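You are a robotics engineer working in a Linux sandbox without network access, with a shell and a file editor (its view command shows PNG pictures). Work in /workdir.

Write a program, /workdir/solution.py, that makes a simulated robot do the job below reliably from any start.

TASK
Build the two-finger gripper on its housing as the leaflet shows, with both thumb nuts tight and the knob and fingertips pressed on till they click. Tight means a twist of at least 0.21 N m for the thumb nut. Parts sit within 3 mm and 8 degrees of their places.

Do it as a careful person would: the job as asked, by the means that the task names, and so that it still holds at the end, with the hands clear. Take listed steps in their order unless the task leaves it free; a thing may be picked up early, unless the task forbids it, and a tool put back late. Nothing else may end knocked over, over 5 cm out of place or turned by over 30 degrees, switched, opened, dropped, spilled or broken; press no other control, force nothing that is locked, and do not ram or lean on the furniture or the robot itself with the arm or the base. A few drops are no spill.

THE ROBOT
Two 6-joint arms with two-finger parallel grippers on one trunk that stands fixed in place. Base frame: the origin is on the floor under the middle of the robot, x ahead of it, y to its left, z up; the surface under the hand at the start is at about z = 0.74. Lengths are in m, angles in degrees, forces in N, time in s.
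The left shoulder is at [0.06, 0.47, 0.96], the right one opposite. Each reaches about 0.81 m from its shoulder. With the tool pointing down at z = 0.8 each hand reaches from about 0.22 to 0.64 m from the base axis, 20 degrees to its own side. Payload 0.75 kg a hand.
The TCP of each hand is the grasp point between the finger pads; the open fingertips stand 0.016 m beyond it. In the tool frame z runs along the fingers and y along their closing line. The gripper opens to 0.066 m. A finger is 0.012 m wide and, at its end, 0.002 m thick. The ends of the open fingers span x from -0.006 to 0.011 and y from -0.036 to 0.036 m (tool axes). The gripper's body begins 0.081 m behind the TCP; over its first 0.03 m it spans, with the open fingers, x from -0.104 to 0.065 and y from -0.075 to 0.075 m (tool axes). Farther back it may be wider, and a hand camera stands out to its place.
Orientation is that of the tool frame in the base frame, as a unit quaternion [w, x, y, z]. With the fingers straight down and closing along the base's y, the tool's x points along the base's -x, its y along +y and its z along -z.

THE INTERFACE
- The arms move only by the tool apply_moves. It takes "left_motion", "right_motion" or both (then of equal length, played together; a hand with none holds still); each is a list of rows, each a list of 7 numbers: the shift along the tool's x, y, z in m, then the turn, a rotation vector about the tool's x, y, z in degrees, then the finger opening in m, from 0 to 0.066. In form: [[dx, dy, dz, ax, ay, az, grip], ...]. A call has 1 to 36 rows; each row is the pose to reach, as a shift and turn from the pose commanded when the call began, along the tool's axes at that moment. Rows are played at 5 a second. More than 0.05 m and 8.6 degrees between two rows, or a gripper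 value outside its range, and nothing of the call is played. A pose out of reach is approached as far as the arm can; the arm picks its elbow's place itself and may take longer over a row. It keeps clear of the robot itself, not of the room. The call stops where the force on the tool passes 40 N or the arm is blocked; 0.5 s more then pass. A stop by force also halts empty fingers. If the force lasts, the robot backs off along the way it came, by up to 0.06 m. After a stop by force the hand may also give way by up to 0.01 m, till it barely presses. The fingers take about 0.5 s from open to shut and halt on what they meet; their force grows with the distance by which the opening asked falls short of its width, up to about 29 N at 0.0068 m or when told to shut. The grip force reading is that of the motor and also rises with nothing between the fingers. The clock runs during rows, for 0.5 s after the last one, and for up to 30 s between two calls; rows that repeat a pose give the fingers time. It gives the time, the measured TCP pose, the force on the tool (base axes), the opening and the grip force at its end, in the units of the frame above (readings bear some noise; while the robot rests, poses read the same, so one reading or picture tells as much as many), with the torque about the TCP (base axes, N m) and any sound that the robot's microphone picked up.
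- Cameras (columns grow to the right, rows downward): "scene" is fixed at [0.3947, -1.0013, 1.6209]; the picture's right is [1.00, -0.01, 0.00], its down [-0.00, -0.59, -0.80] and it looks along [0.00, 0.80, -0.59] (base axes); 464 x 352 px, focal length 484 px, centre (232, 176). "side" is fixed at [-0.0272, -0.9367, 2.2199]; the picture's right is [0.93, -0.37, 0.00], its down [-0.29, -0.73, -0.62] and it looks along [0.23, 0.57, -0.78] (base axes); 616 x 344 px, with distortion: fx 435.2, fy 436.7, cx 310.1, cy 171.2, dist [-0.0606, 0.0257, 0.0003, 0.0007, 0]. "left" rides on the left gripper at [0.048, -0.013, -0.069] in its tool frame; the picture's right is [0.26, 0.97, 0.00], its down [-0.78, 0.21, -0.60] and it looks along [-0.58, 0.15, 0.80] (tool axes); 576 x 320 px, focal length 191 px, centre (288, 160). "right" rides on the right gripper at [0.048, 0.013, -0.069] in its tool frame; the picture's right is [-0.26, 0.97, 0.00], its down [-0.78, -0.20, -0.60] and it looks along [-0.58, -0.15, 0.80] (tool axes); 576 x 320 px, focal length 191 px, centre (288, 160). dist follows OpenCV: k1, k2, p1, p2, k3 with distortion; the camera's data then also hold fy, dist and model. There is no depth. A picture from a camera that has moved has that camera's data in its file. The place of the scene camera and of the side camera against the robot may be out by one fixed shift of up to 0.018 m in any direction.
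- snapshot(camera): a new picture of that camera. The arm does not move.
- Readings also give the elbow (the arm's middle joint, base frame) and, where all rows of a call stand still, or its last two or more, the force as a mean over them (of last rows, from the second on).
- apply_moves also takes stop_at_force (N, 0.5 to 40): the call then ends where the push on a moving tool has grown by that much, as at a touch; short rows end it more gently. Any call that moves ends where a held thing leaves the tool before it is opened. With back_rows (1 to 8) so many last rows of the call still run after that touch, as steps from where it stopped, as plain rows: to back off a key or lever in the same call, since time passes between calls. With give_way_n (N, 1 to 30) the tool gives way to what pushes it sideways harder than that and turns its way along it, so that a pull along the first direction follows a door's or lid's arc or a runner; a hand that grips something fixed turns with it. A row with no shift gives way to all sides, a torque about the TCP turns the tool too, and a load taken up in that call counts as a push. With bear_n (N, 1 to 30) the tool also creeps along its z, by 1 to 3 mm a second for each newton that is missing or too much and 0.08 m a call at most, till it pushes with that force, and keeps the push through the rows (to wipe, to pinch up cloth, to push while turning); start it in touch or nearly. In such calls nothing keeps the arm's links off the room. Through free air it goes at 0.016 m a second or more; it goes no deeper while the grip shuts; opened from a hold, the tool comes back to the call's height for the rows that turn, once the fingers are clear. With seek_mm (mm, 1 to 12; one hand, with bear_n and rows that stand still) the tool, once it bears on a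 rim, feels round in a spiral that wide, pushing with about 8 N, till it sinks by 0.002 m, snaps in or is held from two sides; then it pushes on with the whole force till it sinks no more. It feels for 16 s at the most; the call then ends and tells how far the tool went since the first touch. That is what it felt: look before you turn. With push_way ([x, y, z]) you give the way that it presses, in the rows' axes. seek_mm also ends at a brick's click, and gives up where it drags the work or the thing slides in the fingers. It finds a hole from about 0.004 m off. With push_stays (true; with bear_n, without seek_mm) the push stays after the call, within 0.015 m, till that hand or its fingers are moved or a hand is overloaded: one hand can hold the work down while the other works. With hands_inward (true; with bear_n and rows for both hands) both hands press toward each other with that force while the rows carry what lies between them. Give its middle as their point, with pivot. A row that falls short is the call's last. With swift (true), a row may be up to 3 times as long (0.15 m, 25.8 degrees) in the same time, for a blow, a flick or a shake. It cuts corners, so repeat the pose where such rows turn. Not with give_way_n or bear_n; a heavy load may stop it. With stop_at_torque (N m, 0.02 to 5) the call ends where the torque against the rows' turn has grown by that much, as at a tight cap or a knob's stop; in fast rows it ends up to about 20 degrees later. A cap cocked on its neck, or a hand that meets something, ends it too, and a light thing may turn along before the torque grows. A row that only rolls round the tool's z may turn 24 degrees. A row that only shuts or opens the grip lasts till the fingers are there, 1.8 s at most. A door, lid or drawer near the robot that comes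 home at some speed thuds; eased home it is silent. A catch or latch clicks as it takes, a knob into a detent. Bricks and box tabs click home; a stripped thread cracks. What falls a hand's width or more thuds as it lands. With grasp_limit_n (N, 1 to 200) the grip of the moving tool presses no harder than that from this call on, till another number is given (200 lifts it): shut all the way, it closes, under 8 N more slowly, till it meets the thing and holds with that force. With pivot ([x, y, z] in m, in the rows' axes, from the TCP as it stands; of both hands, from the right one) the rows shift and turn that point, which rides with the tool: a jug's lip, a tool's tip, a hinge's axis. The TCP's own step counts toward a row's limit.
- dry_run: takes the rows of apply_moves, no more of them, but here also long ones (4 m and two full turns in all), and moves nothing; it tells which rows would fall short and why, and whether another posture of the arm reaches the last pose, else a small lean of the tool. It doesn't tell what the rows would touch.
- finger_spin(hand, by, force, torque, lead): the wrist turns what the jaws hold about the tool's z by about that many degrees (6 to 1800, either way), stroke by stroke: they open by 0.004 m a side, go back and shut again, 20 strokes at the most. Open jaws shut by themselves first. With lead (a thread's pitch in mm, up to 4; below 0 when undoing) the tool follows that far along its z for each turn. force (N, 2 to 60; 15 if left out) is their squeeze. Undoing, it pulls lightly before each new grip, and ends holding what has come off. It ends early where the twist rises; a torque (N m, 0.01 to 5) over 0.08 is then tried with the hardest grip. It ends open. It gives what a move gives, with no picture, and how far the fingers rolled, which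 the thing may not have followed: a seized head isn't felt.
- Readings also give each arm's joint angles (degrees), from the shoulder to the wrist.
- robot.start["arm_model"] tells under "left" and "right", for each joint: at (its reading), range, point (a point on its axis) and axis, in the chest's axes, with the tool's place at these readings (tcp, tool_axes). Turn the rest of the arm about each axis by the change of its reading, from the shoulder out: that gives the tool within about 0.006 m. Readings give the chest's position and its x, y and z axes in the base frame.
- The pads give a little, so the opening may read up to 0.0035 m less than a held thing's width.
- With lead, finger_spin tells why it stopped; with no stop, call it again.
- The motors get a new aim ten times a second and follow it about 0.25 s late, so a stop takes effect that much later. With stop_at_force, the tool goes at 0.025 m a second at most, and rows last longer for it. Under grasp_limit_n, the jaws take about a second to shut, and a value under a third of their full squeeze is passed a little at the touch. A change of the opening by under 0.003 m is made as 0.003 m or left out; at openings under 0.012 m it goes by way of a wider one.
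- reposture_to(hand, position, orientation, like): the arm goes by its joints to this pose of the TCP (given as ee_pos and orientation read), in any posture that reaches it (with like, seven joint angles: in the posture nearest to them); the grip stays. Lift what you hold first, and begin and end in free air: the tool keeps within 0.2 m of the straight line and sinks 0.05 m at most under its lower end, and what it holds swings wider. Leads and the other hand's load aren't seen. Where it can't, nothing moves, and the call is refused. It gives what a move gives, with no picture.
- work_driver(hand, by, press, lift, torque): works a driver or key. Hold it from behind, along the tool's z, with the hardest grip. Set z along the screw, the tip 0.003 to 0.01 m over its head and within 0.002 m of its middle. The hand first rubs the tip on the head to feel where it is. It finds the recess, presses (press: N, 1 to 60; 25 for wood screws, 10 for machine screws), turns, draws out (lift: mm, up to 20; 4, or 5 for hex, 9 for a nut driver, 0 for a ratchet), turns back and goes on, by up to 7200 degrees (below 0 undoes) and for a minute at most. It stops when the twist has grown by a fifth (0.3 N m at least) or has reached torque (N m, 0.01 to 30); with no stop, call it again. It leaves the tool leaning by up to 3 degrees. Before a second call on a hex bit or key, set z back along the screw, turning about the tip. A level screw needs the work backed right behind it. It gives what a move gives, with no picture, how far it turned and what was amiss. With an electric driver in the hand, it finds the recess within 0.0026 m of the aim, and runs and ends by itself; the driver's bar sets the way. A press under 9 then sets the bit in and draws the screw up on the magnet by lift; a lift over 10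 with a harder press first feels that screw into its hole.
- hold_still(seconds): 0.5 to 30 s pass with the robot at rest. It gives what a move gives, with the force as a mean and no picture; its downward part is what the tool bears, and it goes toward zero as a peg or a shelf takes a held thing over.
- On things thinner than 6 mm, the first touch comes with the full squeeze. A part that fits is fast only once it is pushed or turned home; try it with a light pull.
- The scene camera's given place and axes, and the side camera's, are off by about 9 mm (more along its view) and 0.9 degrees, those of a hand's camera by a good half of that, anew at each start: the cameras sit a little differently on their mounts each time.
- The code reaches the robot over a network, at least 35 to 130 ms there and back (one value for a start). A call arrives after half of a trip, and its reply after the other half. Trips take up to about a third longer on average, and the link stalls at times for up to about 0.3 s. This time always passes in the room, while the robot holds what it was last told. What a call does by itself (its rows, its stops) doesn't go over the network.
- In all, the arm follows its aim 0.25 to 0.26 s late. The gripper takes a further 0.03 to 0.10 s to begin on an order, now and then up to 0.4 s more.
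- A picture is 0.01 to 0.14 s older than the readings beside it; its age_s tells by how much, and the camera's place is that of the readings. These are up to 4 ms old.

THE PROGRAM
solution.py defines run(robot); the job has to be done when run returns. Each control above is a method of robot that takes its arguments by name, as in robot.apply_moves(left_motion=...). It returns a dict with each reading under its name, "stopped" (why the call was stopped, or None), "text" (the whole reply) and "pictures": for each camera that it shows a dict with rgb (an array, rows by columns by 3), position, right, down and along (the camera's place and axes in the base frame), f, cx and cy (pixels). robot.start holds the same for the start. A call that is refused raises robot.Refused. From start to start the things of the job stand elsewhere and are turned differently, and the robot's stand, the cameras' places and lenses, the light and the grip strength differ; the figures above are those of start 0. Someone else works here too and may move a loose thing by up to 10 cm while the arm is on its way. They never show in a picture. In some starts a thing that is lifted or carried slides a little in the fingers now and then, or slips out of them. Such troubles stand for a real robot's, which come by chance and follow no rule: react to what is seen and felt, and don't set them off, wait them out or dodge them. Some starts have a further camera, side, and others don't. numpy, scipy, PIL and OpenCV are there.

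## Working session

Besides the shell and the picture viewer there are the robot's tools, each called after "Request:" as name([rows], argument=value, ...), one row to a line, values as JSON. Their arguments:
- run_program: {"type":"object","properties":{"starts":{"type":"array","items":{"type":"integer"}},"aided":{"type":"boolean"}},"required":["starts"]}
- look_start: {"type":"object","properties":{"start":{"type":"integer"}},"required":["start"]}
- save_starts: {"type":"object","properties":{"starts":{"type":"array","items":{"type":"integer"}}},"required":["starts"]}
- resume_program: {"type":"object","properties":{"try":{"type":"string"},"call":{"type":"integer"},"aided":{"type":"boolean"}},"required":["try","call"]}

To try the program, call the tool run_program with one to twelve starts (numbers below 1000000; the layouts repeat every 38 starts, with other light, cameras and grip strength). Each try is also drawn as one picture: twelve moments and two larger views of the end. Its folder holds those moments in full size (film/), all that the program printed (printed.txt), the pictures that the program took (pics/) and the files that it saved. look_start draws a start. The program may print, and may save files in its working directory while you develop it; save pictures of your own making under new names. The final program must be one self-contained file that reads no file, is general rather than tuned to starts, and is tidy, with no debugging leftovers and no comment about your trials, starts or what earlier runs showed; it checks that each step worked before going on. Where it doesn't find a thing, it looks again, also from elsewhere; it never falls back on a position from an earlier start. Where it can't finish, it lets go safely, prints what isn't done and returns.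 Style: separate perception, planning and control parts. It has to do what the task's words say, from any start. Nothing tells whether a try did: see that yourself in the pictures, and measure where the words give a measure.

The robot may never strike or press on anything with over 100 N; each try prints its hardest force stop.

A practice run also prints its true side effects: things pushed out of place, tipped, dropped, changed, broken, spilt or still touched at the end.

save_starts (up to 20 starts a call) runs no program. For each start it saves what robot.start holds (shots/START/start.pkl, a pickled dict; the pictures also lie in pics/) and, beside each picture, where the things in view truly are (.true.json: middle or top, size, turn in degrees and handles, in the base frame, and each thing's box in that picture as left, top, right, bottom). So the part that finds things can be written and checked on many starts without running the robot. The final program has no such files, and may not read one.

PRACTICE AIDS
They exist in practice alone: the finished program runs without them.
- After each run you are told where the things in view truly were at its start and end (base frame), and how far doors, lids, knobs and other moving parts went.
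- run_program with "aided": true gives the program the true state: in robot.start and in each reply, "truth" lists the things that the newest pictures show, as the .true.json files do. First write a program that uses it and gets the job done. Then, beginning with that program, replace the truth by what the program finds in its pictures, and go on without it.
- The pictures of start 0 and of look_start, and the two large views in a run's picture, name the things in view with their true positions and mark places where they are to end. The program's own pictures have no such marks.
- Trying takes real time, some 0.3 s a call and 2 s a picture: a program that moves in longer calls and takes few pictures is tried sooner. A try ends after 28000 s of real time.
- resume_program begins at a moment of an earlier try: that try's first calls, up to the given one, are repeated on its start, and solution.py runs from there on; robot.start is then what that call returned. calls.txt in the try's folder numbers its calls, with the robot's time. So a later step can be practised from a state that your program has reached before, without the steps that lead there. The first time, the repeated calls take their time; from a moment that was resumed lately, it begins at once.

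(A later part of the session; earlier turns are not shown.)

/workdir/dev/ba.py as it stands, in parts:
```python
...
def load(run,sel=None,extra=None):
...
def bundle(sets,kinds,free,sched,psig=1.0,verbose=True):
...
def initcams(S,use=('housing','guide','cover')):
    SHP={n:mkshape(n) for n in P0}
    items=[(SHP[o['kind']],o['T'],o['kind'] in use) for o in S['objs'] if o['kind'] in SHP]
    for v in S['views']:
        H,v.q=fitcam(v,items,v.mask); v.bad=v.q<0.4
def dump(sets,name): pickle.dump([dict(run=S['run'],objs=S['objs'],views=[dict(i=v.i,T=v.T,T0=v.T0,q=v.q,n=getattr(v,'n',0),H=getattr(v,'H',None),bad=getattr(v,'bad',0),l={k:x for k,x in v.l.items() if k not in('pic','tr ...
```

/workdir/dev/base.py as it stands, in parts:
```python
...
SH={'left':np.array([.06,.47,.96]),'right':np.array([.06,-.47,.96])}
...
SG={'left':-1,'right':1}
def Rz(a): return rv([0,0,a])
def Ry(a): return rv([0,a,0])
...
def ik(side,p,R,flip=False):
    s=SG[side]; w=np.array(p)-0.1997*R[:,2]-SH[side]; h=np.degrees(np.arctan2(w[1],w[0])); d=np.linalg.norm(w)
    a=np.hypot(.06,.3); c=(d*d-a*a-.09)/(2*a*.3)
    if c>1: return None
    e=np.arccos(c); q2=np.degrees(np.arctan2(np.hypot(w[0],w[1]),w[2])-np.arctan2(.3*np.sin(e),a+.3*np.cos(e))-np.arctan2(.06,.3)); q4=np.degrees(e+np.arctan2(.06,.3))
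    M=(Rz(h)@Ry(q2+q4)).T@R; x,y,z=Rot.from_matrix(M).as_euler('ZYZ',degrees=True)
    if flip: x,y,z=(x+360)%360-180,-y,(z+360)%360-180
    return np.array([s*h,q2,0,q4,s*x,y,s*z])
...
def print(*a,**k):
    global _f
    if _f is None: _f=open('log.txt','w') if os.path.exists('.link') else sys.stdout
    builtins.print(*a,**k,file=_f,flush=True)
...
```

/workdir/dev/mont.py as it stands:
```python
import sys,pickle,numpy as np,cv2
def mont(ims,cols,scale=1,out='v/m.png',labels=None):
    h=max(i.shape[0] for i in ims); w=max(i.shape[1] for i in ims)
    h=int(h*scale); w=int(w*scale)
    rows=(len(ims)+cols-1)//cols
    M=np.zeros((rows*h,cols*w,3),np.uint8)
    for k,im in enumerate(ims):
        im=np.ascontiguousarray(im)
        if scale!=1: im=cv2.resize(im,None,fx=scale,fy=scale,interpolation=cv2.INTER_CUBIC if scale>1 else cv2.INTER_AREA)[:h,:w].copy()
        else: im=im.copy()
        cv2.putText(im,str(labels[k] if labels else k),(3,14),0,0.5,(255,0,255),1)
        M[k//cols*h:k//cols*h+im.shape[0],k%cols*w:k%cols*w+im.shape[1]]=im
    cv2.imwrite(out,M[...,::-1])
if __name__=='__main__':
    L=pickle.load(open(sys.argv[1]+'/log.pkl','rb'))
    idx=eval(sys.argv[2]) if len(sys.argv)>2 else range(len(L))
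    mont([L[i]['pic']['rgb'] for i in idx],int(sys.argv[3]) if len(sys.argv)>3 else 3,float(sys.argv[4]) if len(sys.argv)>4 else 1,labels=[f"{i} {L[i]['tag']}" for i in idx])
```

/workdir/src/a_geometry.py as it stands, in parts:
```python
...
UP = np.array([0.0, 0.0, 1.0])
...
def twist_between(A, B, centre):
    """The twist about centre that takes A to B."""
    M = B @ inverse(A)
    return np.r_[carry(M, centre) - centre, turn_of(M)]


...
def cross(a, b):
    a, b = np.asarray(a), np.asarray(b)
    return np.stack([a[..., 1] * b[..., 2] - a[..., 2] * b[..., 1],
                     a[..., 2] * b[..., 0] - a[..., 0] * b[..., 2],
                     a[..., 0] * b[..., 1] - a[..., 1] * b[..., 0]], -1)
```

```bash
cd /workdir; cat > dev/t3.py <<'E'
exec(open('dev/ba.py').read())
sets=[load(r) for r in ('009_start15','009_start4','009_start10')]
for S in sets: initcams(S)
bundle(sets,['housing','guide','cover','pin','pinion','motor','capacitor','bush'],[],[(5,1.5),(4,1.0),(3,0.7)])
dump(sets,'ba1')
E
python3 dev/t3.py; cat > dev/t4.py <<'E'
exec(open('dev/v0.py').read()); exec(open('dev/base.py').read())
from scipy.optimize import least_squares
sets=pickle.load(open('dev/ba1.pkl','rb'))
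def axes(side,q):
    s=SG[side]; A=[];P=[]; R=Rz(s*q[0]); A+=[s*UP,R[:,1]]; P+=[SH[side]]*2; R=R@Ry(q[1]); p=SH[side]+R@[.06,0,.3]; A.append(R[:,1]); P.append(p)
    R=R@Ry(q[3]); p=p+R@[0,0,.3]; A.append(s*R[:,2]); R=R@Rz(s*q[4]); A.append(R[:,1]); R=R@Ry(q[5]); A.append(s*R[:,2]); P+=[p]*3
    return np.array(A),np.array(P),R@Rz(s*q[6])
for S in sets:
  for side in SG:
    V=[v for v in S['views'] if v['l']['side']==side and not v['bad'] and v['q']>0.55]
    rows=[];ys=[];W=[]
    for v in V:
        q=np.array(v['l']['q']); A,P,R=axes(side,q); c=v['T0'][:3,3]
        J=np.c_[cross(A,c-P),A].T; v['J']=J
        v['y']=twist_between(v['T0'],v['T'],c); Rc=v['T0'][:3,:3]; M=np.zeros((6,6)); M[:3,:3]=R; M[3:,3:]=R; v['M']=M
        tcp=v['l']['p']; w=P[3]; 
        ms=[(0.8,(P[1]+P[2])/2,1),(0.6,P[2]*0.5+w*.5,2),(0.4,w,4),(0.8,w+R@[-0.01,0,0.11],6)]
        v['tau']=np.array([sum(m*9.81*cross(x-P[j],-UP)@A[j] for m,x,k in ms if k>j) for j in range(6)])
    def fit(feat,name,pr=False):
        X=[np.c_[v['M'],v['J'],np.array([v['J'][:,j]*f for j,f in feat(v)]).reshape(-1,6).T] for v in V if v['l']['tag']=='rand']; Y=[v['y'] for v in V if v['l']['tag']=='rand']
        w=np.array([1/.0007]*3+[1/.004]*3); XX=np.vstack([x*w[:,None] for x in X]); YY=np.concatenate([y*w for y in Y]); n=XX.shape[1]
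        pri=np.r_[[.004]*3,[.02]*3,[.03]*(n-6)]
        b=np.linalg.solve(XX.T@XX+np.diag(1/pri**2),XX.T@YY); r=np.array([y-x@b for x,y in zip(X,Y)])
        print(S['run'],side,name,'res mm',(r[:,:3].std(0)*1e3).round(2),'deg',np.degrees(r[:,3:].std(0)).round(2),'mount',(b[:3]*1e3).round(1),np.degrees(b[3:6]).round(1),'off',np.degrees(b[6:12]).round(1),np.degrees(b[12:]).round(2))
        return b
    fit(lambda v:[],'off ')
    feat=lambda v:[(j,v['tau'][j]) for j in (1,2,3,4)]+[(j,np.tanh(v['tau'][j]/0.02)) for j in (3,4)]
    b=fit(feat,'grav')
    if S['run']=='009_start15':
        for v in V:
            x=np.c_[v['M'],v['J'],np.array([v['J'][:,j]*f for j,f in feat(v)]).T]; r=v['y']-x@b
            w=np.array([1/.0007]*3+[1/.004]*3); Jw=v['J']*w[:,None]; dq=np.linalg.solve(Jw.T@Jw+np.eye(6)/0.02**2,Jw.T@(r*w))
            qc=ik(side,v['l']['cp'],v['l']['cR']); qm=ik(side,v['l']['p'],v['l']['R'])
            if side=='left': print(v['i'],v['l']['tag'],np.degrees(dq).round(2),'tau',v['tau'].round(2)[1:],'lag',(qm-qc)[[0,1,3,4,5,6]].round(1))
E
python3 dev/t4.py
```

```text
sg 1.5 rms 0.5602378864966426 q 0.7218222728250372
sg 1.0 rms 0.46548660933375907 q 0.7045524295629698
sg 0.7 rms 0.4137177646408307 q 0.6823233002901129
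009_start15 left off  res mm [0.5  0.59 0.81] deg [0.14 0.16 0.09] mount [ 4.7 -1.5 -0.5] [ 0.4 -0.1 -0.2] off [ 0.7  0.7 -0.4 -2.8  0.2  0.7] []
009_start15 left grav res mm [0.47 0.51 0.6 ] deg [0.11 0.19 0.09] mount [ 4.7 -1.5 -0.9] [ 0.4 -0.1 -0.2] off [ 0.7  1.1  0.5 -2.8  0.1  0.7] [-0.05 -0.27 -0.53  0.16  0.02  0.01]
0 rand [-0.07  0.24 -0.49  0.1   0.28  0.11] tau [ 9.23  3.39 -0.1  -0.14 -0.  ] lag [ 0.1  0.4 -1.5 -0.1  1.6  0.4]
1 rand [-0.03 -0.01 -0.04 -0.05  0.03  0.14] tau [ 7.15  3.21 -0.11  0.15 -0.02] lag [-0.3  1.5 -0.5  0.2  1.1 -0.9]
2 rand [ 0.09 -0.05  0.19 -0.06 -0.23  0.12] tau [ 7.45  3.55 -0.23  0.16 -0.03] lag [ 0.3  2.  -0.1 -0.8  0.6  0.9]
3 rand [ 0.01 -0.05 -0.04 -0.21  0.01  0.06] tau [ 7.    3.42 -0.29  0.21 -0.03] lag [ 0.1  1.6 -0.4 -0.6  0.8  0.1]
4 rand [-0.13 -0.11  0.23  0.26 -0.12 -0.22] tau [ 7.84  3.36 -0.32 -0.05 -0.01] lag [-0.  -0.6  0.2 -0.   0.6  0.1]
5 rand [ 0.02 -0.09  0.11 -0.   -0.2  -0.02] tau [ 7.21  3.2  -0.34  0.   -0.02] lag [ 0.1  1.6 -0.4 -0.5  0.8  0.2]
6 rand [ 0.12  0.07 -0.32 -0.2   0.37  0.05] tau [ 7.81  3.73 -0.14  0.27 -0.02] lag [-0.2 -0.3  0.2  0.4  0.2 -0.4]
7 rand [ 0.15  0.26 -0.59 -0.2   0.22  0.06] tau [ 9.45  3.56 -0.14  0.06 -0.01] lag [-0.1  0.4 -0.7 -0.2  0.7  0.3]
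8 rand [-0.11 -0.07 -0.23  0.18  0.58 -0.23] tau [ 6.74  3.28  0.03  0.23 -0.02] lag [-0.2  1.6 -0.2  0.3  0.8 -0.4]
9 rand [-0.13  0.16 -0.28  0.3   0.24 -0.4 ] tau [ 8.06  3.65  0.26  0.18 -0.03] lag [-0.  -0.4  0.4  0.3  0.1 -0.3]
10 rand [ 0.06 -0.04  0.23 -0.26 -0.35  0.22] tau [ 6.78  3.38 -0.04  0.43  0.  ] lag [ 0.3  1.7 -0.5 -0.3  1.   0.6]
11 rand [-0.    0.01 -0.01  0.16 -0.06 -0.04] tau [ 8.85  3.62 -0.04  0.14  0.01] lag [ 0.2 -0.1 -0.2 -0.3  0.7 -0.2]
12 rand [ 0.01 -0.01  0.15 -0.15 -0.15  0.12] tau [7.22 3.37 0.1  0.21 0.01] lag [ 0.3  1.7 -0.7  0.1  1.3  0.2]
13 rand [ 0.1  -0.03  0.02 -0.1  -0.    0.16] tau [ 8.16  3.51 -0.07  0.09  0.01] lag [ 0.2 -0.4 -0.2 -0.1  0.9  0.1]
14 rand [ 0.07 -0.08  0.27 -0.28 -0.25  0.28] tau [7.02 3.36 0.14 0.21 0.01] lag [-0.1  1.8 -0.9  0.3  1.4 -0.5]
15 rand [ 0.03  0.47 -0.85  0.09  0.61 -0.1 ] tau [ 8.44  3.6   0.01  0.07 -0.  ] lag [ 0.4 -0.  -0.3 -0.1  0.7  0.2]
16 rand [-0.09  0.23 -0.47  0.19  0.56 -0.03] tau [7.59 3.55 0.04 0.37 0.03] lag [-0.2  1.8 -0.3 -0.3  0.9 -0.3]
17 rand [-0.01  0.07 -0.07 -0.1   0.04  0.13] tau [7.24 3.33 0.12 0.32 0.02] lag [-0.2  1.5 -0.1  0.3  0.6 -0.1]
18 rand [ 0.02  0.01  0.03  0.03  0.08 -0.07] tau [ 8.25  3.58  0.11  0.1  -0.  ] lag [ 0.1 -0.3  0.1 -0.1  0.5  0.2]
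19 rand [ 0.2  -0.09  0.31 -0.51 -0.68  0.54] tau [ 5.61  3.16 -0.06  0.34  0.04] lag [ 0.3  1.1 -0.6 -1.   1.3  0.6]
20 rand [ 0.09  0.   -0.   -0.07 -0.04  0.1 ] tau [ 8.21  3.53 -0.12  0.05  0.01] lag [-0.  -0.2 -0.2  0.2  0.9  0.2]
21 rand [-0.01 -0.11 -0.06 -0.21  0.04  0.24] tau [ 6.64  3.1  -0.14  0.2   0.02] lag [-0.2  1.3 -0.  -0.4  0.8  0.1]
22 rand [ 0.01 -0.09  0.21 -0.03 -0.14 -0.01] tau [ 8.55  3.39 -0.04 -0.07 -0.01] lag [-0.1 -0.4  0.2 -0.2  0.5 -0.1]
23 rand [-0.01  0.09 -0.1   0.03  0.06  0.  ] tau [8.48 3.51 0.16 0.03 0.01] lag [-0.1  1.9 -0.2  0.1  0.9  0.3]
24 rand [-0.03 -0.04  0.15  0.11 -0.11 -0.05] tau [ 7.75  3.51 -0.09  0.1  -0.  ] lag [ 0.2  1.8 -0.2 -0.4  0.7 -0.2]
25 rand [-0.05  0.08 -0.05  0.08  0.04 -0.02] tau [7.4  3.5  0.07 0.22 0.01] lag [-0.2  1.8 -0.5  0.3  0.8 -0.4]
26 rad [-0.01  0.18 -0.29  0.07  0.21 -0.09] tau [ 9.04  3.56  0.    0.07 -0.  ] lag [-0.  -0.2 -0.1 -0.2  0.6  0.4]
27 rad [-0.02  0.22 -0.4   0.06  0.28 -0.1 ] tau [ 9.03  3.55  0.    0.07 -0.  ] lag [-0.   0.3 -0.5 -0.2  0.7  0.4]
28 rad [ 0.01  0.12 -0.25  0.02  0.16 -0.06] tau [ 9.01  3.53  0.    0.06 -0.  ] lag [-0.   0.9 -0.4 -0.2  0.8  0.3]
29 rad [ 0.06 -0.09  0.15 -0.06 -0.17  0.03] tau [ 8.99  3.51  0.    0.05 -0.  ] lag [ 0.   1.4 -0.6 -0.2  0.8  0.3]
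30 rad [ 0.01  0.15 -0.24  0.    0.19 -0.03] tau [ 8.96  3.49  0.    0.04 -0.  ] lag [-0.   2.  -0.6 -0.2  0.8  0.3]
31 rad [ 0.03  0.05 -0.06 -0.01  0.05 -0.02] tau [ 8.93  3.48  0.    0.04 -0.  ] lag [ 0.   2.3 -0.6 -0.2  0.9  0.3]
32 rad [ 0.    0.2  -0.37  0.05  0.32 -0.07] tau [ 8.87  3.46  0.    0.04 -0.  ] lag [ 0.   2.4 -0.5 -0.1  0.8  0.3]
33 rad [ 0.03  0.17 -0.29  0.01  0.22 -0.01] tau [ 8.87  3.47  0.    0.04 -0.  ] lag [ 0.   1.9 -0.  -0.2  0.5  0.4]
34 rad [ 0.02  0.08 -0.18  0.02  0.16 -0.07] tau [ 8.9   3.5   0.    0.05 -0.  ] lag [ 0.   1.3  0.1 -0.2  0.4  0.2]
35 rad [ 0.04 -0.12  0.2  -0.07 -0.19  0.02] tau [ 8.92  3.51  0.    0.06 -0.  ] lag [ 0.1  0.7  0.1 -0.3  0.4  0.3]
36 rad [-0.02  0.12 -0.18  0.05  0.12 -0.07] tau [ 8.95  3.54  0.    0.07 -0.  ] lag [ 0.   0.2 -0.3 -0.2  0.6  0.2]
37 rad [ 0.05 -0.11  0.17 -0.06 -0.17  0.01] tau [ 8.93  3.52  0.    0.06 -0.  ] lag [ 0.1  1.3 -1.1 -0.3  1.1  0.3]
38 tan [-0.03  0.2  -0.37  0.08  0.33 -0.09] tau [ 8.92  3.51  0.    0.05 -0.  ] lag [ 0.2  1.2 -0.6 -0.2  0.8  0.4]
39 tan [-0.03  0.2  -0.37  0.09  0.33 -0.1 ] tau [ 8.92  3.51  0.    0.05 -0.  ] lag [ 0.   1.2 -0.6 -0.2  0.8  0.1]
40 tan [-0.03  0.25 -0.45  0.09  0.39 -0.11] tau [ 8.92  3.51  0.    0.06 -0.  ] lag [-0.2  1.3 -0.7 -0.2  1.   0. ]
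41 tan [ 0.02  0.01  0.    0.01 -0.02 -0.06] tau [ 8.92  3.51  0.    0.06 -0.  ] lag [-0.1  1.2 -0.8 -0.2  1.   0.1]
42 tan [ 0.05 -0.01  0.   -0.02 -0.04  0.01] tau [ 8.92  3.51  0.    0.06 -0.  ] lag [-0.1  1.2 -0.7 -0.2  0.9  0.1]
43 tan [ 0.04 -0.12  0.22 -0.07 -0.19  0.02] tau [ 8.92  3.51  0.    0.06 -0.  ] lag [-0.1  1.2 -0.7 -0.2  1.   0.1]
44 tan [ 0.02  0.08 -0.13 -0.01  0.09 -0.03] tau [ 8.92  3.51  0.    0.06 -0.  ] lag [-0.2  1.2 -0.6 -0.2  0.9  0. ]
45 tan [ 0.    0.11 -0.19  0.01  0.15 -0.05] tau [ 8.92  3.51  0.    0.06 -0.  ] lag [ 0.1  1.1 -0.5 -0.2  0.8  0.3]
46 tan [ 0.01  0.1  -0.16 -0.    0.1  -0.05] tau [ 8.92  3.51  0.    0.06 -0.  ] lag [ 0.3  1.2 -0.6 -0.3  0.9  0.5]
47 tan [ 0.07 -0.02  0.04 -0.08 -0.09  0.04] tau [ 8.92  3.51  0.    0.06 -0.  ] lag [ 0.2  1.1 -0.6 -0.2  0.8  0.4]
48 tan [ 0.    0.01 -0.   -0.02 -0.05 -0.02] tau [ 8.92  3.51  0.    0.06 -0.  ] lag [ 0.2  1.1 -0.6 -0.2  0.8  0.4]
49 tan [ 0.05 -0.1   0.18 -0.08 -0.19  0.03] tau [ 8.92  3.51  0.    0.06 -0.  ] lag [-0.   1.2 -0.7 -0.2  0.9  0.2]
50 z [-0.    0.07 -0.11  0.02  0.07 -0.07] tau [ 8.92  3.51  0.    0.05 -0.  ] lag [-0.1  1.6 -0.4 -0.2  0.7  0.1]
51 z [ 0.01 -0.01  0.02 -0.   -0.02 -0.06] tau [ 8.92  3.52  0.    0.05 -0.  ] lag [-0.1  1.5 -0.7 -0.2  1.1  0.2]
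52 z [ 0.04 -0.02  0.02 -0.02 -0.05  0.02] tau [ 8.92  3.52  0.    0.05 -0.  ] lag [-0.   1.3 -0.7 -0.3  0.9  0.2]
53 z [ 0.05 -0.   -0.02 -0.03  0.    0.02] tau [ 8.92  3.52  0.    0.06 -0.  ] lag [ 0.   1.3 -0.8 -0.3  1.   0.3]
54 z [ 0.03 -0.04  0.08 -0.07 -0.12  0.01] tau [ 8.92  3.51  0.    0.06 -0.  ] lag [ 0.1  1.2 -0.8 -0.3  1.   0.1]
55 z [ 0.06 -0.07  0.1  -0.06 -0.09  0.03] tau [ 8.91  3.51  0.    0.06 -0.  ] lag [ 0.   1.1 -0.5 -0.3  0.9  0.1]
56 z [ 0.03  0.03 -0.01 -0.05 -0.06  0.  ] tau [ 8.91  3.51  0.    0.06 -0.  ] lag [ 0.1  0.8 -0.6 -0.4  0.8  0.2]
57 z [ 0.03  0.03 -0.03 -0.05 -0.05 -0.01] tau [ 8.91  3.51  0.    0.06 -0.  ] lag [ 0.   1.  -0.5 -0.3  0.7  0.1]
58 z [ 0.01 -0.01 -0.02 -0.02  0.03 -0.03] tau [ 8.9   3.51  0.    0.06 -0.  ] lag [ 0.1  1.1 -0.2 -0.3  0.6  0.1]
59 z [ 0.01 -0.05  0.04 -0.01 -0.   -0.03] tau [ 8.9   3.5   0.    0.05 -0.  ] lag [ 0.   1.1 -0.  -0.3  0.4  0.1]
60 z [ 0.04 -0.02  0.02 -0.04 -0.07  0.01] tau [ 8.9   3.51  0.    0.05 -0.  ] lag [ 0.1  1.1  0.1 -0.3  0.5  0.1]
61 z [ 0.04 -0.02  0.02 -0.04 -0.06  0.01] tau [ 8.91  3.51  0.    0.05 -0.  ] lag [ 0.   0.9 -0.4 -0.3  1.   0.1]
62 roll [ 0.01  0.02 -0.02 -0.01  0.01 -0.03] tau [ 8.91  3.51 -0.    0.05 -0.  ] lag [ 0.   1.  -0.6 -0.3  1.1  0.3]
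63 roll [ 0.04 -0.08  0.13 -0.01 -0.1  -0.  ] tau [ 8.91  3.51 -0.    0.06 -0.  ] lag [ 0.   1.  -0.6 -0.3  1.  -0.3]
64 roll [ 0.02 -0.11  0.15 -0.05 -0.17 -0.03] tau [ 8.91  3.51 -0.    0.06  0.  ] lag [ 0.   0.9 -0.4  0.1  0.8 -0.5]
65 roll [ 0.03 -0.04  0.08 -0.04 -0.11 -0.02] tau [ 8.91  3.51  0.    0.06 -0.  ] lag [ 0.1  0.9 -0.5 -0.3  0.8  0. ]
66 roll [ 0.08 -0.11  0.19 -0.08 -0.21  0.05] tau [ 8.91  3.51  0.    0.06 -0.  ] lag [ 0.   0.9 -0.2 -0.2  0.4 -0.3]
67 roll [ 0.03 -0.01  0.04 -0.05 -0.06 -0.01] tau [ 8.91  3.52  0.    0.06 -0.  ] lag [ 0.   1.  -0.6  0.1  0.8 -0.3]
68 roll [ 0.01  0.1  -0.16 -0.02  0.1  -0.02] tau [ 8.91  3.52  0.    0.06 -0.  ] lag [ 0.   1.  -0.6 -0.2  0.8  0.5]
69 roll [ 0.03  0.01  0.01 -0.05 -0.08  0.  ] tau [ 8.91  3.51  0.    0.06 -0.  ] lag [ 0.1  1.  -0.6 -0.2  1.   0.3]
70 roll [ 0.03  0.01 -0.02 -0.03 -0.01 -0.01] tau [ 8.9   3.51  0.    0.06 -0.  ] lag [-0.   0.9 -0.2 -0.1  0.4  0.3]
009_start15 right off  res mm [0.87 0.58 0.59] deg [0.14 0.24 0.12] mount [ 2.  -9.7  3.4] [ 0.   0.5 -0.1] off [-1.2 -0.2  0.4  2.6  0.1 -1.9] []
009_start15 right grav res mm [0.88 0.58 0.55] deg [0.15 0.23 0.12] mount [ 2.  -9.7  3. ] [ 0.   0.5 -0.1] off [-1.2  0.  -0.2  2.6  0.2 -1.9] [-0.02  0.17 -0.21 -0.17 -0.01 -0.05]
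009_start4 left off  res mm [0.95 0.73 0.43] deg [0.2  0.26 0.13] mount [-3.1 -0.9  0.9] [0.4 0.2 0.2] off [ 2.   0.6 -0.6 -3.9 -0.8 -0.1] []
009_start4 left grav res mm [0.92 0.73 0.44] deg [0.21 0.23 0.13] mount [-3.1 -0.9  1.6] [0.4 0.2 0.2] off [ 2.   0.2  0.2 -3.9 -0.8 -0.1] [ 0.04 -0.22  0.27  0.39  0.03  0.03]
009_start4 right off  res mm [0.66 0.71 0.71] deg [0.19 0.17 0.11] mount [-2.4 -2.1  3.6] [0.5 0.  1.7] off [ 0.8 -0.1  0.5 -1.9 -0.9  3.6] []
009_start4 right grav res mm [0.66 0.71 0.68] deg [0.18 0.17 0.11] mount [-2.4 -2.1  3.9] [ 0.5 -0.   1.6] off [ 0.8 -0.2  1.3 -1.9 -0.9  3.7] [ 0.01 -0.23  0.3   0.36 -0.05  0.  ]
009_start10 left off  res mm [0.67 1.02 0.85] deg [0.19 0.24 0.15] mount [ 1.8  4.3 -3.5] [-0.2 -0.3  1.1] off [-1.5  0.8 -1.2  3.2  2.1 -4.1] []
009_start10 left grav res mm [0.59 0.94 0.72] deg [0.26 0.17 0.14] mount [ 1.9  4.3 -4. ] [-0.2 -0.2  1.2] off [-1.5  1.2  0.2  3.2  2.  -4. ] [-0.04 -0.42 -0.93  0.59  0.06 -0.05]
009_start10 right off  res mm [0.84 0.98 0.57] deg [0.19 0.12 0.25] mount [ 3.7 -2.4 -0.8] [ 0.1 -0.3 -1.1] off [-0.9 -0.8  1.7  2.5 -1.  -1.8] []
009_start10 right grav res mm [0.75 0.92 0.56] deg [0.19 0.15 0.26] mount [ 3.7 -2.4 -1. ] [ 0.1 -0.3 -1.1] off [-0.9 -0.8  0.5  2.4 -0.3 -1.8] [ 0.01  0.35 -0.12 -1.58  0.01 -0.25]
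```

```bash
cd /workdir; ls; ls dev src runs; wc -l dev/*.py src/*.py; cat src/a_geometry.py src/b_shapes.py
```

```text
dev
pics
runs
shots
solution.py
src
start0
v
dev:
ba.py
ba1.pkl
base.py
models.py
mont.py
params.json
t1.py
t2.py
t3.py
t4.py
v0.py

runs:
003_start7
004_start0
005_start0
006_start0
007_start15
008_start15
008_start4
008_start7
009_start10
009_start15
009_start4

src:
a_geometry.py
b_shapes.py
   69 dev/ba.py
  104 dev/base.py
   76 dev/models.py
   17 dev/mont.py
   10 dev/t1.py
    6 dev/t2.py
    5 dev/t3.py
   34 dev/t4.py
   69 dev/v0.py
   75 src/a_geometry.py
  130 src/b_shapes.py
  595 total
import cv2
import numpy as np
from scipy.spatial.transform import Rotation

MM = 1e-3
UP = np.array([0.0, 0.0, 1.0])


# ======================================================================================
# Geometry
# ======================================================================================

def unit(v):
    v = np.asarray(v, float)
    return v / np.maximum(np.linalg.norm(v, axis=-1, keepdims=True), 1e-12)


def turn(vector):
    """Rotation matrix of a rotation vector in radians."""
    return cv2.Rodrigues(np.array(vector, float))[0]


def turn_of(R):
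    return Rotation.from_matrix(R[:3, :3]).as_rotvec()


def frame(p=(0, 0, 0), R=None):
    T = np.eye(4)
    T[:3, 3] = p
    if R is not None:
        T[:3, :3] = R
    return T


def about_z(degrees, p=(0, 0, 0)):
    return frame(p, turn(UP * np.radians(degrees)))


def inverse(T):
    return frame(-T[:3, :3].T @ T[:3, 3], T[:3, :3].T)


def carry(T, points):
    return np.asarray(points, float) @ T[:3, :3].T + T[:3, 3]


def twisted(T, twist, centre=(0, 0, 0)):
    """T shifted by twist[:3] and turned by twist[3:] about centre, all in the outer frame."""
    R = turn(twist[3:])
    return frame(R @ (T[:3, 3] - centre) + centre + twist[:3], R @ T[:3, :3])


def twist_between(A, B, centre):
    """The twist about centre that takes A to B."""
    M = B @ inverse(A)
    return np.r_[carry(M, centre) - centre, turn_of(M)]


def yaw_of(T):
    return np.degrees(np.arctan2(T[1, 0] - T[0, 1], T[0, 0] + T[1, 1]))


def tilt_of(T):
    return np.degrees(np.arccos(np.clip(T[2, 2], -1, 1)))


def wrap(degrees, period=360.0):
    return (degrees + period / 2) % period - period / 2


def cross(a, b):
    a, b = np.asarray(a), np.asarray(b)
    return np.stack([a[..., 1] * b[..., 2] - a[..., 2] * b[..., 1],
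                     a[..., 2] * b[..., 0] - a[..., 0] * b[..., 2],
                     a[..., 0] * b[..., 1] - a[..., 1] * b[..., 0]], -1)


# ======================================================================================
# Solid models (sizes in mm)
# ======================================================================================

def disc(diameter, z, x=0.0, y=0.0, sides=32):
    a = np.arange(sides) * 2 * np.pi / sides
    r = diameter / 2 * (1 + (np.pi / sides) ** 2 / 3)
    return np.c_[x + r * np.cos(a), y + r * np.sin(a), np.full(sides, float(z))]


def rect(length, width, z, x=0.0, y=0.0, corner=0.0):
    points = []
    for k, (sx, sy) in enumerate(((1, 1), (-1, 1), (-1, -1), (1, -1))):
        for a in np.radians(90 * k + (np.linspace(0, 90, 5) if corner else np.zeros(1))):
            points.append([x + sx * (length / 2 - corner) + corner * np.cos(a),
                           y + sy * (width / 2 - corner) + corner * np.sin(a), z])
    return np.array(points)


class Solid:
    """A convex body lofted through rings of points from the bottom up, with its colour and its holes."""

    def __init__(self, colour, *rings, holes=()):
        self.colour = colour
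        self.rings = np.array(rings, float) * MM
        self.holes = holes
        a, b = self.rings[:-1], self.rings[1:]
        self.sides = unit(cross(np.roll(b, -1, 1) - a, b - np.roll(a, -1, 1)))
        self.caps = [sign * unit(cross(r, np.roll(r, -1, 0)).sum(0))
                     for sign, r in ((-1, self.rings[0]), (1, self.rings[-1]))]
        self.corners = self.rings.reshape(-1, 3)
        self.middle = (self.corners.min(0) + self.corners.max(0)) / 2
        self.radius = np.linalg.norm(self.corners - self.middle, axis=1).max()
        self.normals = np.vstack([self.sides.reshape(-1, 3)] + self.caps)
        self.offsets = (self.corners @ self.normals.T).max(0)

    def edges(self, hollow=False):
        """Both ends of each edge and the outward normals of the faces that meet in it."""
        rings, count = self.rings, self.rings.shape[1]
        sides = -self.sides if hollow else self.sides
        faces = np.concatenate([np.tile(self.caps[0], (1, count, 1)), sides, np.tile(self.caps[1], (1, count, 1))])
        level = rings, np.roll(rings, -1, 1), faces[:-1], faces[1:]
        rising = rings[:-1], rings[1:], sides, np.roll(sides, 1, 1)
        return [np.vstack([a.reshape(-1, 3), b.reshape(-1, 3)]) for a, b in zip(level, rising)]

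    def span(self, origin, ways, grow=0.0):
        """Where the rays origin + t * ways enter and leave the body, and the face that they enter by."""
        rate = ways @ self.normals.T
        rate[np.abs(rate) < 1e-12] = 1e-12
        t = (self.offsets + grow - self.normals @ origin) / rate
        entries = np.where(rate < 0, t, -np.inf)
        return entries.max(1), np.where(rate > 0, t, np.inf).min(1), entries.argmax(1)


class Shape:
    """Several solids as one rigid thing, with sample points along all its edges."""

    def __init__(self, *solids, spacing=1.5):
        self.solids = solids
        groups = [(s.edges(), k) for k, s in enumerate(solids)]
        groups += [(h.edges(hollow=True), k) for k, s in enumerate(solids) for h in s.holes]
        a, b, n1, n2 = (np.vstack([g[i] for g, _ in groups]) for i in range(4))
        owner = np.concatenate([np.full(len(g[0]), k) for g, k in groups])
        length = np.linalg.norm(b - a, axis=1)
        counts = np.maximum(np.round(length / (spacing * MM)), 1).astype(int)
        edge = np.repeat(np.arange(len(a)), counts)
        along = np.concatenate([(np.arange(n) + 0.5) / n for n in counts])
        self.steps = ((b - a) / counts[:, None])[edge]
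        self.points = a[edge] + (b - a)[edge] * along[:, None]
        self.n1, self.n2, self.owner = n1[edge], n2[edge], owner[edge]
        self.crease = (self.n1 * self.n2).sum(1) < np.cos(np.radians(28))
        self.corners = np.vstack([s.corners for s in solids])
        self.low, self.high = self.corners.min(0), self.corners.max(0)
        self.middle = (self.low + self.high) / 2
        self.radius = np.linalg.norm(self.corners - self.middle, axis=1).max()

    def outline(self, eye):
        """Which samples lie on a silhouette or on a crease that faces the eye, and which on a silhouette."""
        rays = self.points - eye
        front1, front2 = (rays * self.n1).sum(1) < 0, (rays * self.n2).sum(1) < 0
        return (front1 ^ front2) | (self.crease & (front1 | front2)), front1 ^ front2

    def hides(self, eye, points, grow=-0.15 * MM):
        """Which points this shape hides from the eye (both in the shape's frame)."""
        hidden = np.zeros(len(points), bool)
        ways = points - eye
        far = np.linalg.norm(ways, axis=1)
        ways = ways / far[:, None]
        for solid in self.solids:
            offset = solid.middle - eye
            depth, reach = ways @ offset, solid.radius + abs(grow)
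            near = np.flatnonzero(~hidden & (offset @ offset - depth ** 2 < reach ** 2) & (depth - reach < far))
            if not len(near):
                continue
            enter, leave, _ = solid.span(eye, ways[near], grow)
            leave = np.minimum(leave, far[near])
            hit = (enter < leave) & (leave > 0)
            near, enter, leave = near[hit], enter[hit], leave[hit]
            solid_there = np.ones(len(near), bool)
            for hole in solid.holes if len(near) else ():
                first, last, _ = hole.span(eye, ways[near], 0.15 * MM)
                solid_there &= ~((first <= enter) & (last >= leave))
            hidden[near[solid_there]] = True
        return hidden


def cylinder(colour, diameter, z0, z1, x=0.0, y=0.0, top=0.0, foot=0.0, holes=(), sides=32):
    """An upright cylinder whose top and foot may be chamfered."""
    profile = [(diameter - 2 * foot, z0)] * bool(foot) + [(diameter, z0 + foot), (diameter, z1 - top)]
    profile += [(diameter - 2 * top, z1)] * bool(top)
    return Solid(colour, *[disc(d, z, x, y, sides) for d, z in profile], holes=holes)


def block(colour, length, width, z0, z1, x=0.0, y=0.0, top=0.0, corner=0.0, holes=()):
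    """An upright box whose corners may be rounded and whose top may be chamfered."""
    profile = [(0, z0), (0, z1 - top)] + [(top, z1)] * bool(top)
    return Solid(colour, *[rect(length - 2 * c, width - 2 * c, z, x, y, max(corner - c, 0.1) if corner else 0)
                           for c, z in profile], holes=holes)


def bore(diameter, z0, z1, x=0.0, y=0.0, lead=0.0):
    return cylinder(None, diameter, z0, z1, x, y, sides=24) if not lead else Solid(
        None, *[disc(d, z, x, y, 24) for d, z in ((diameter, z0), (diameter, z1 - lead), (diameter + 2 * lead, z1))])


def slot(length, width, z0, z1, x=0.0, y=0.0, lead=0.0):
    return Solid(None, *[rect(length + 2 * c, width + 2 * c, z, x, y)
                         for c, z in [(0, z0), (0, z1 - lead)] + [(lead, z1)] * bool(lead)])
```

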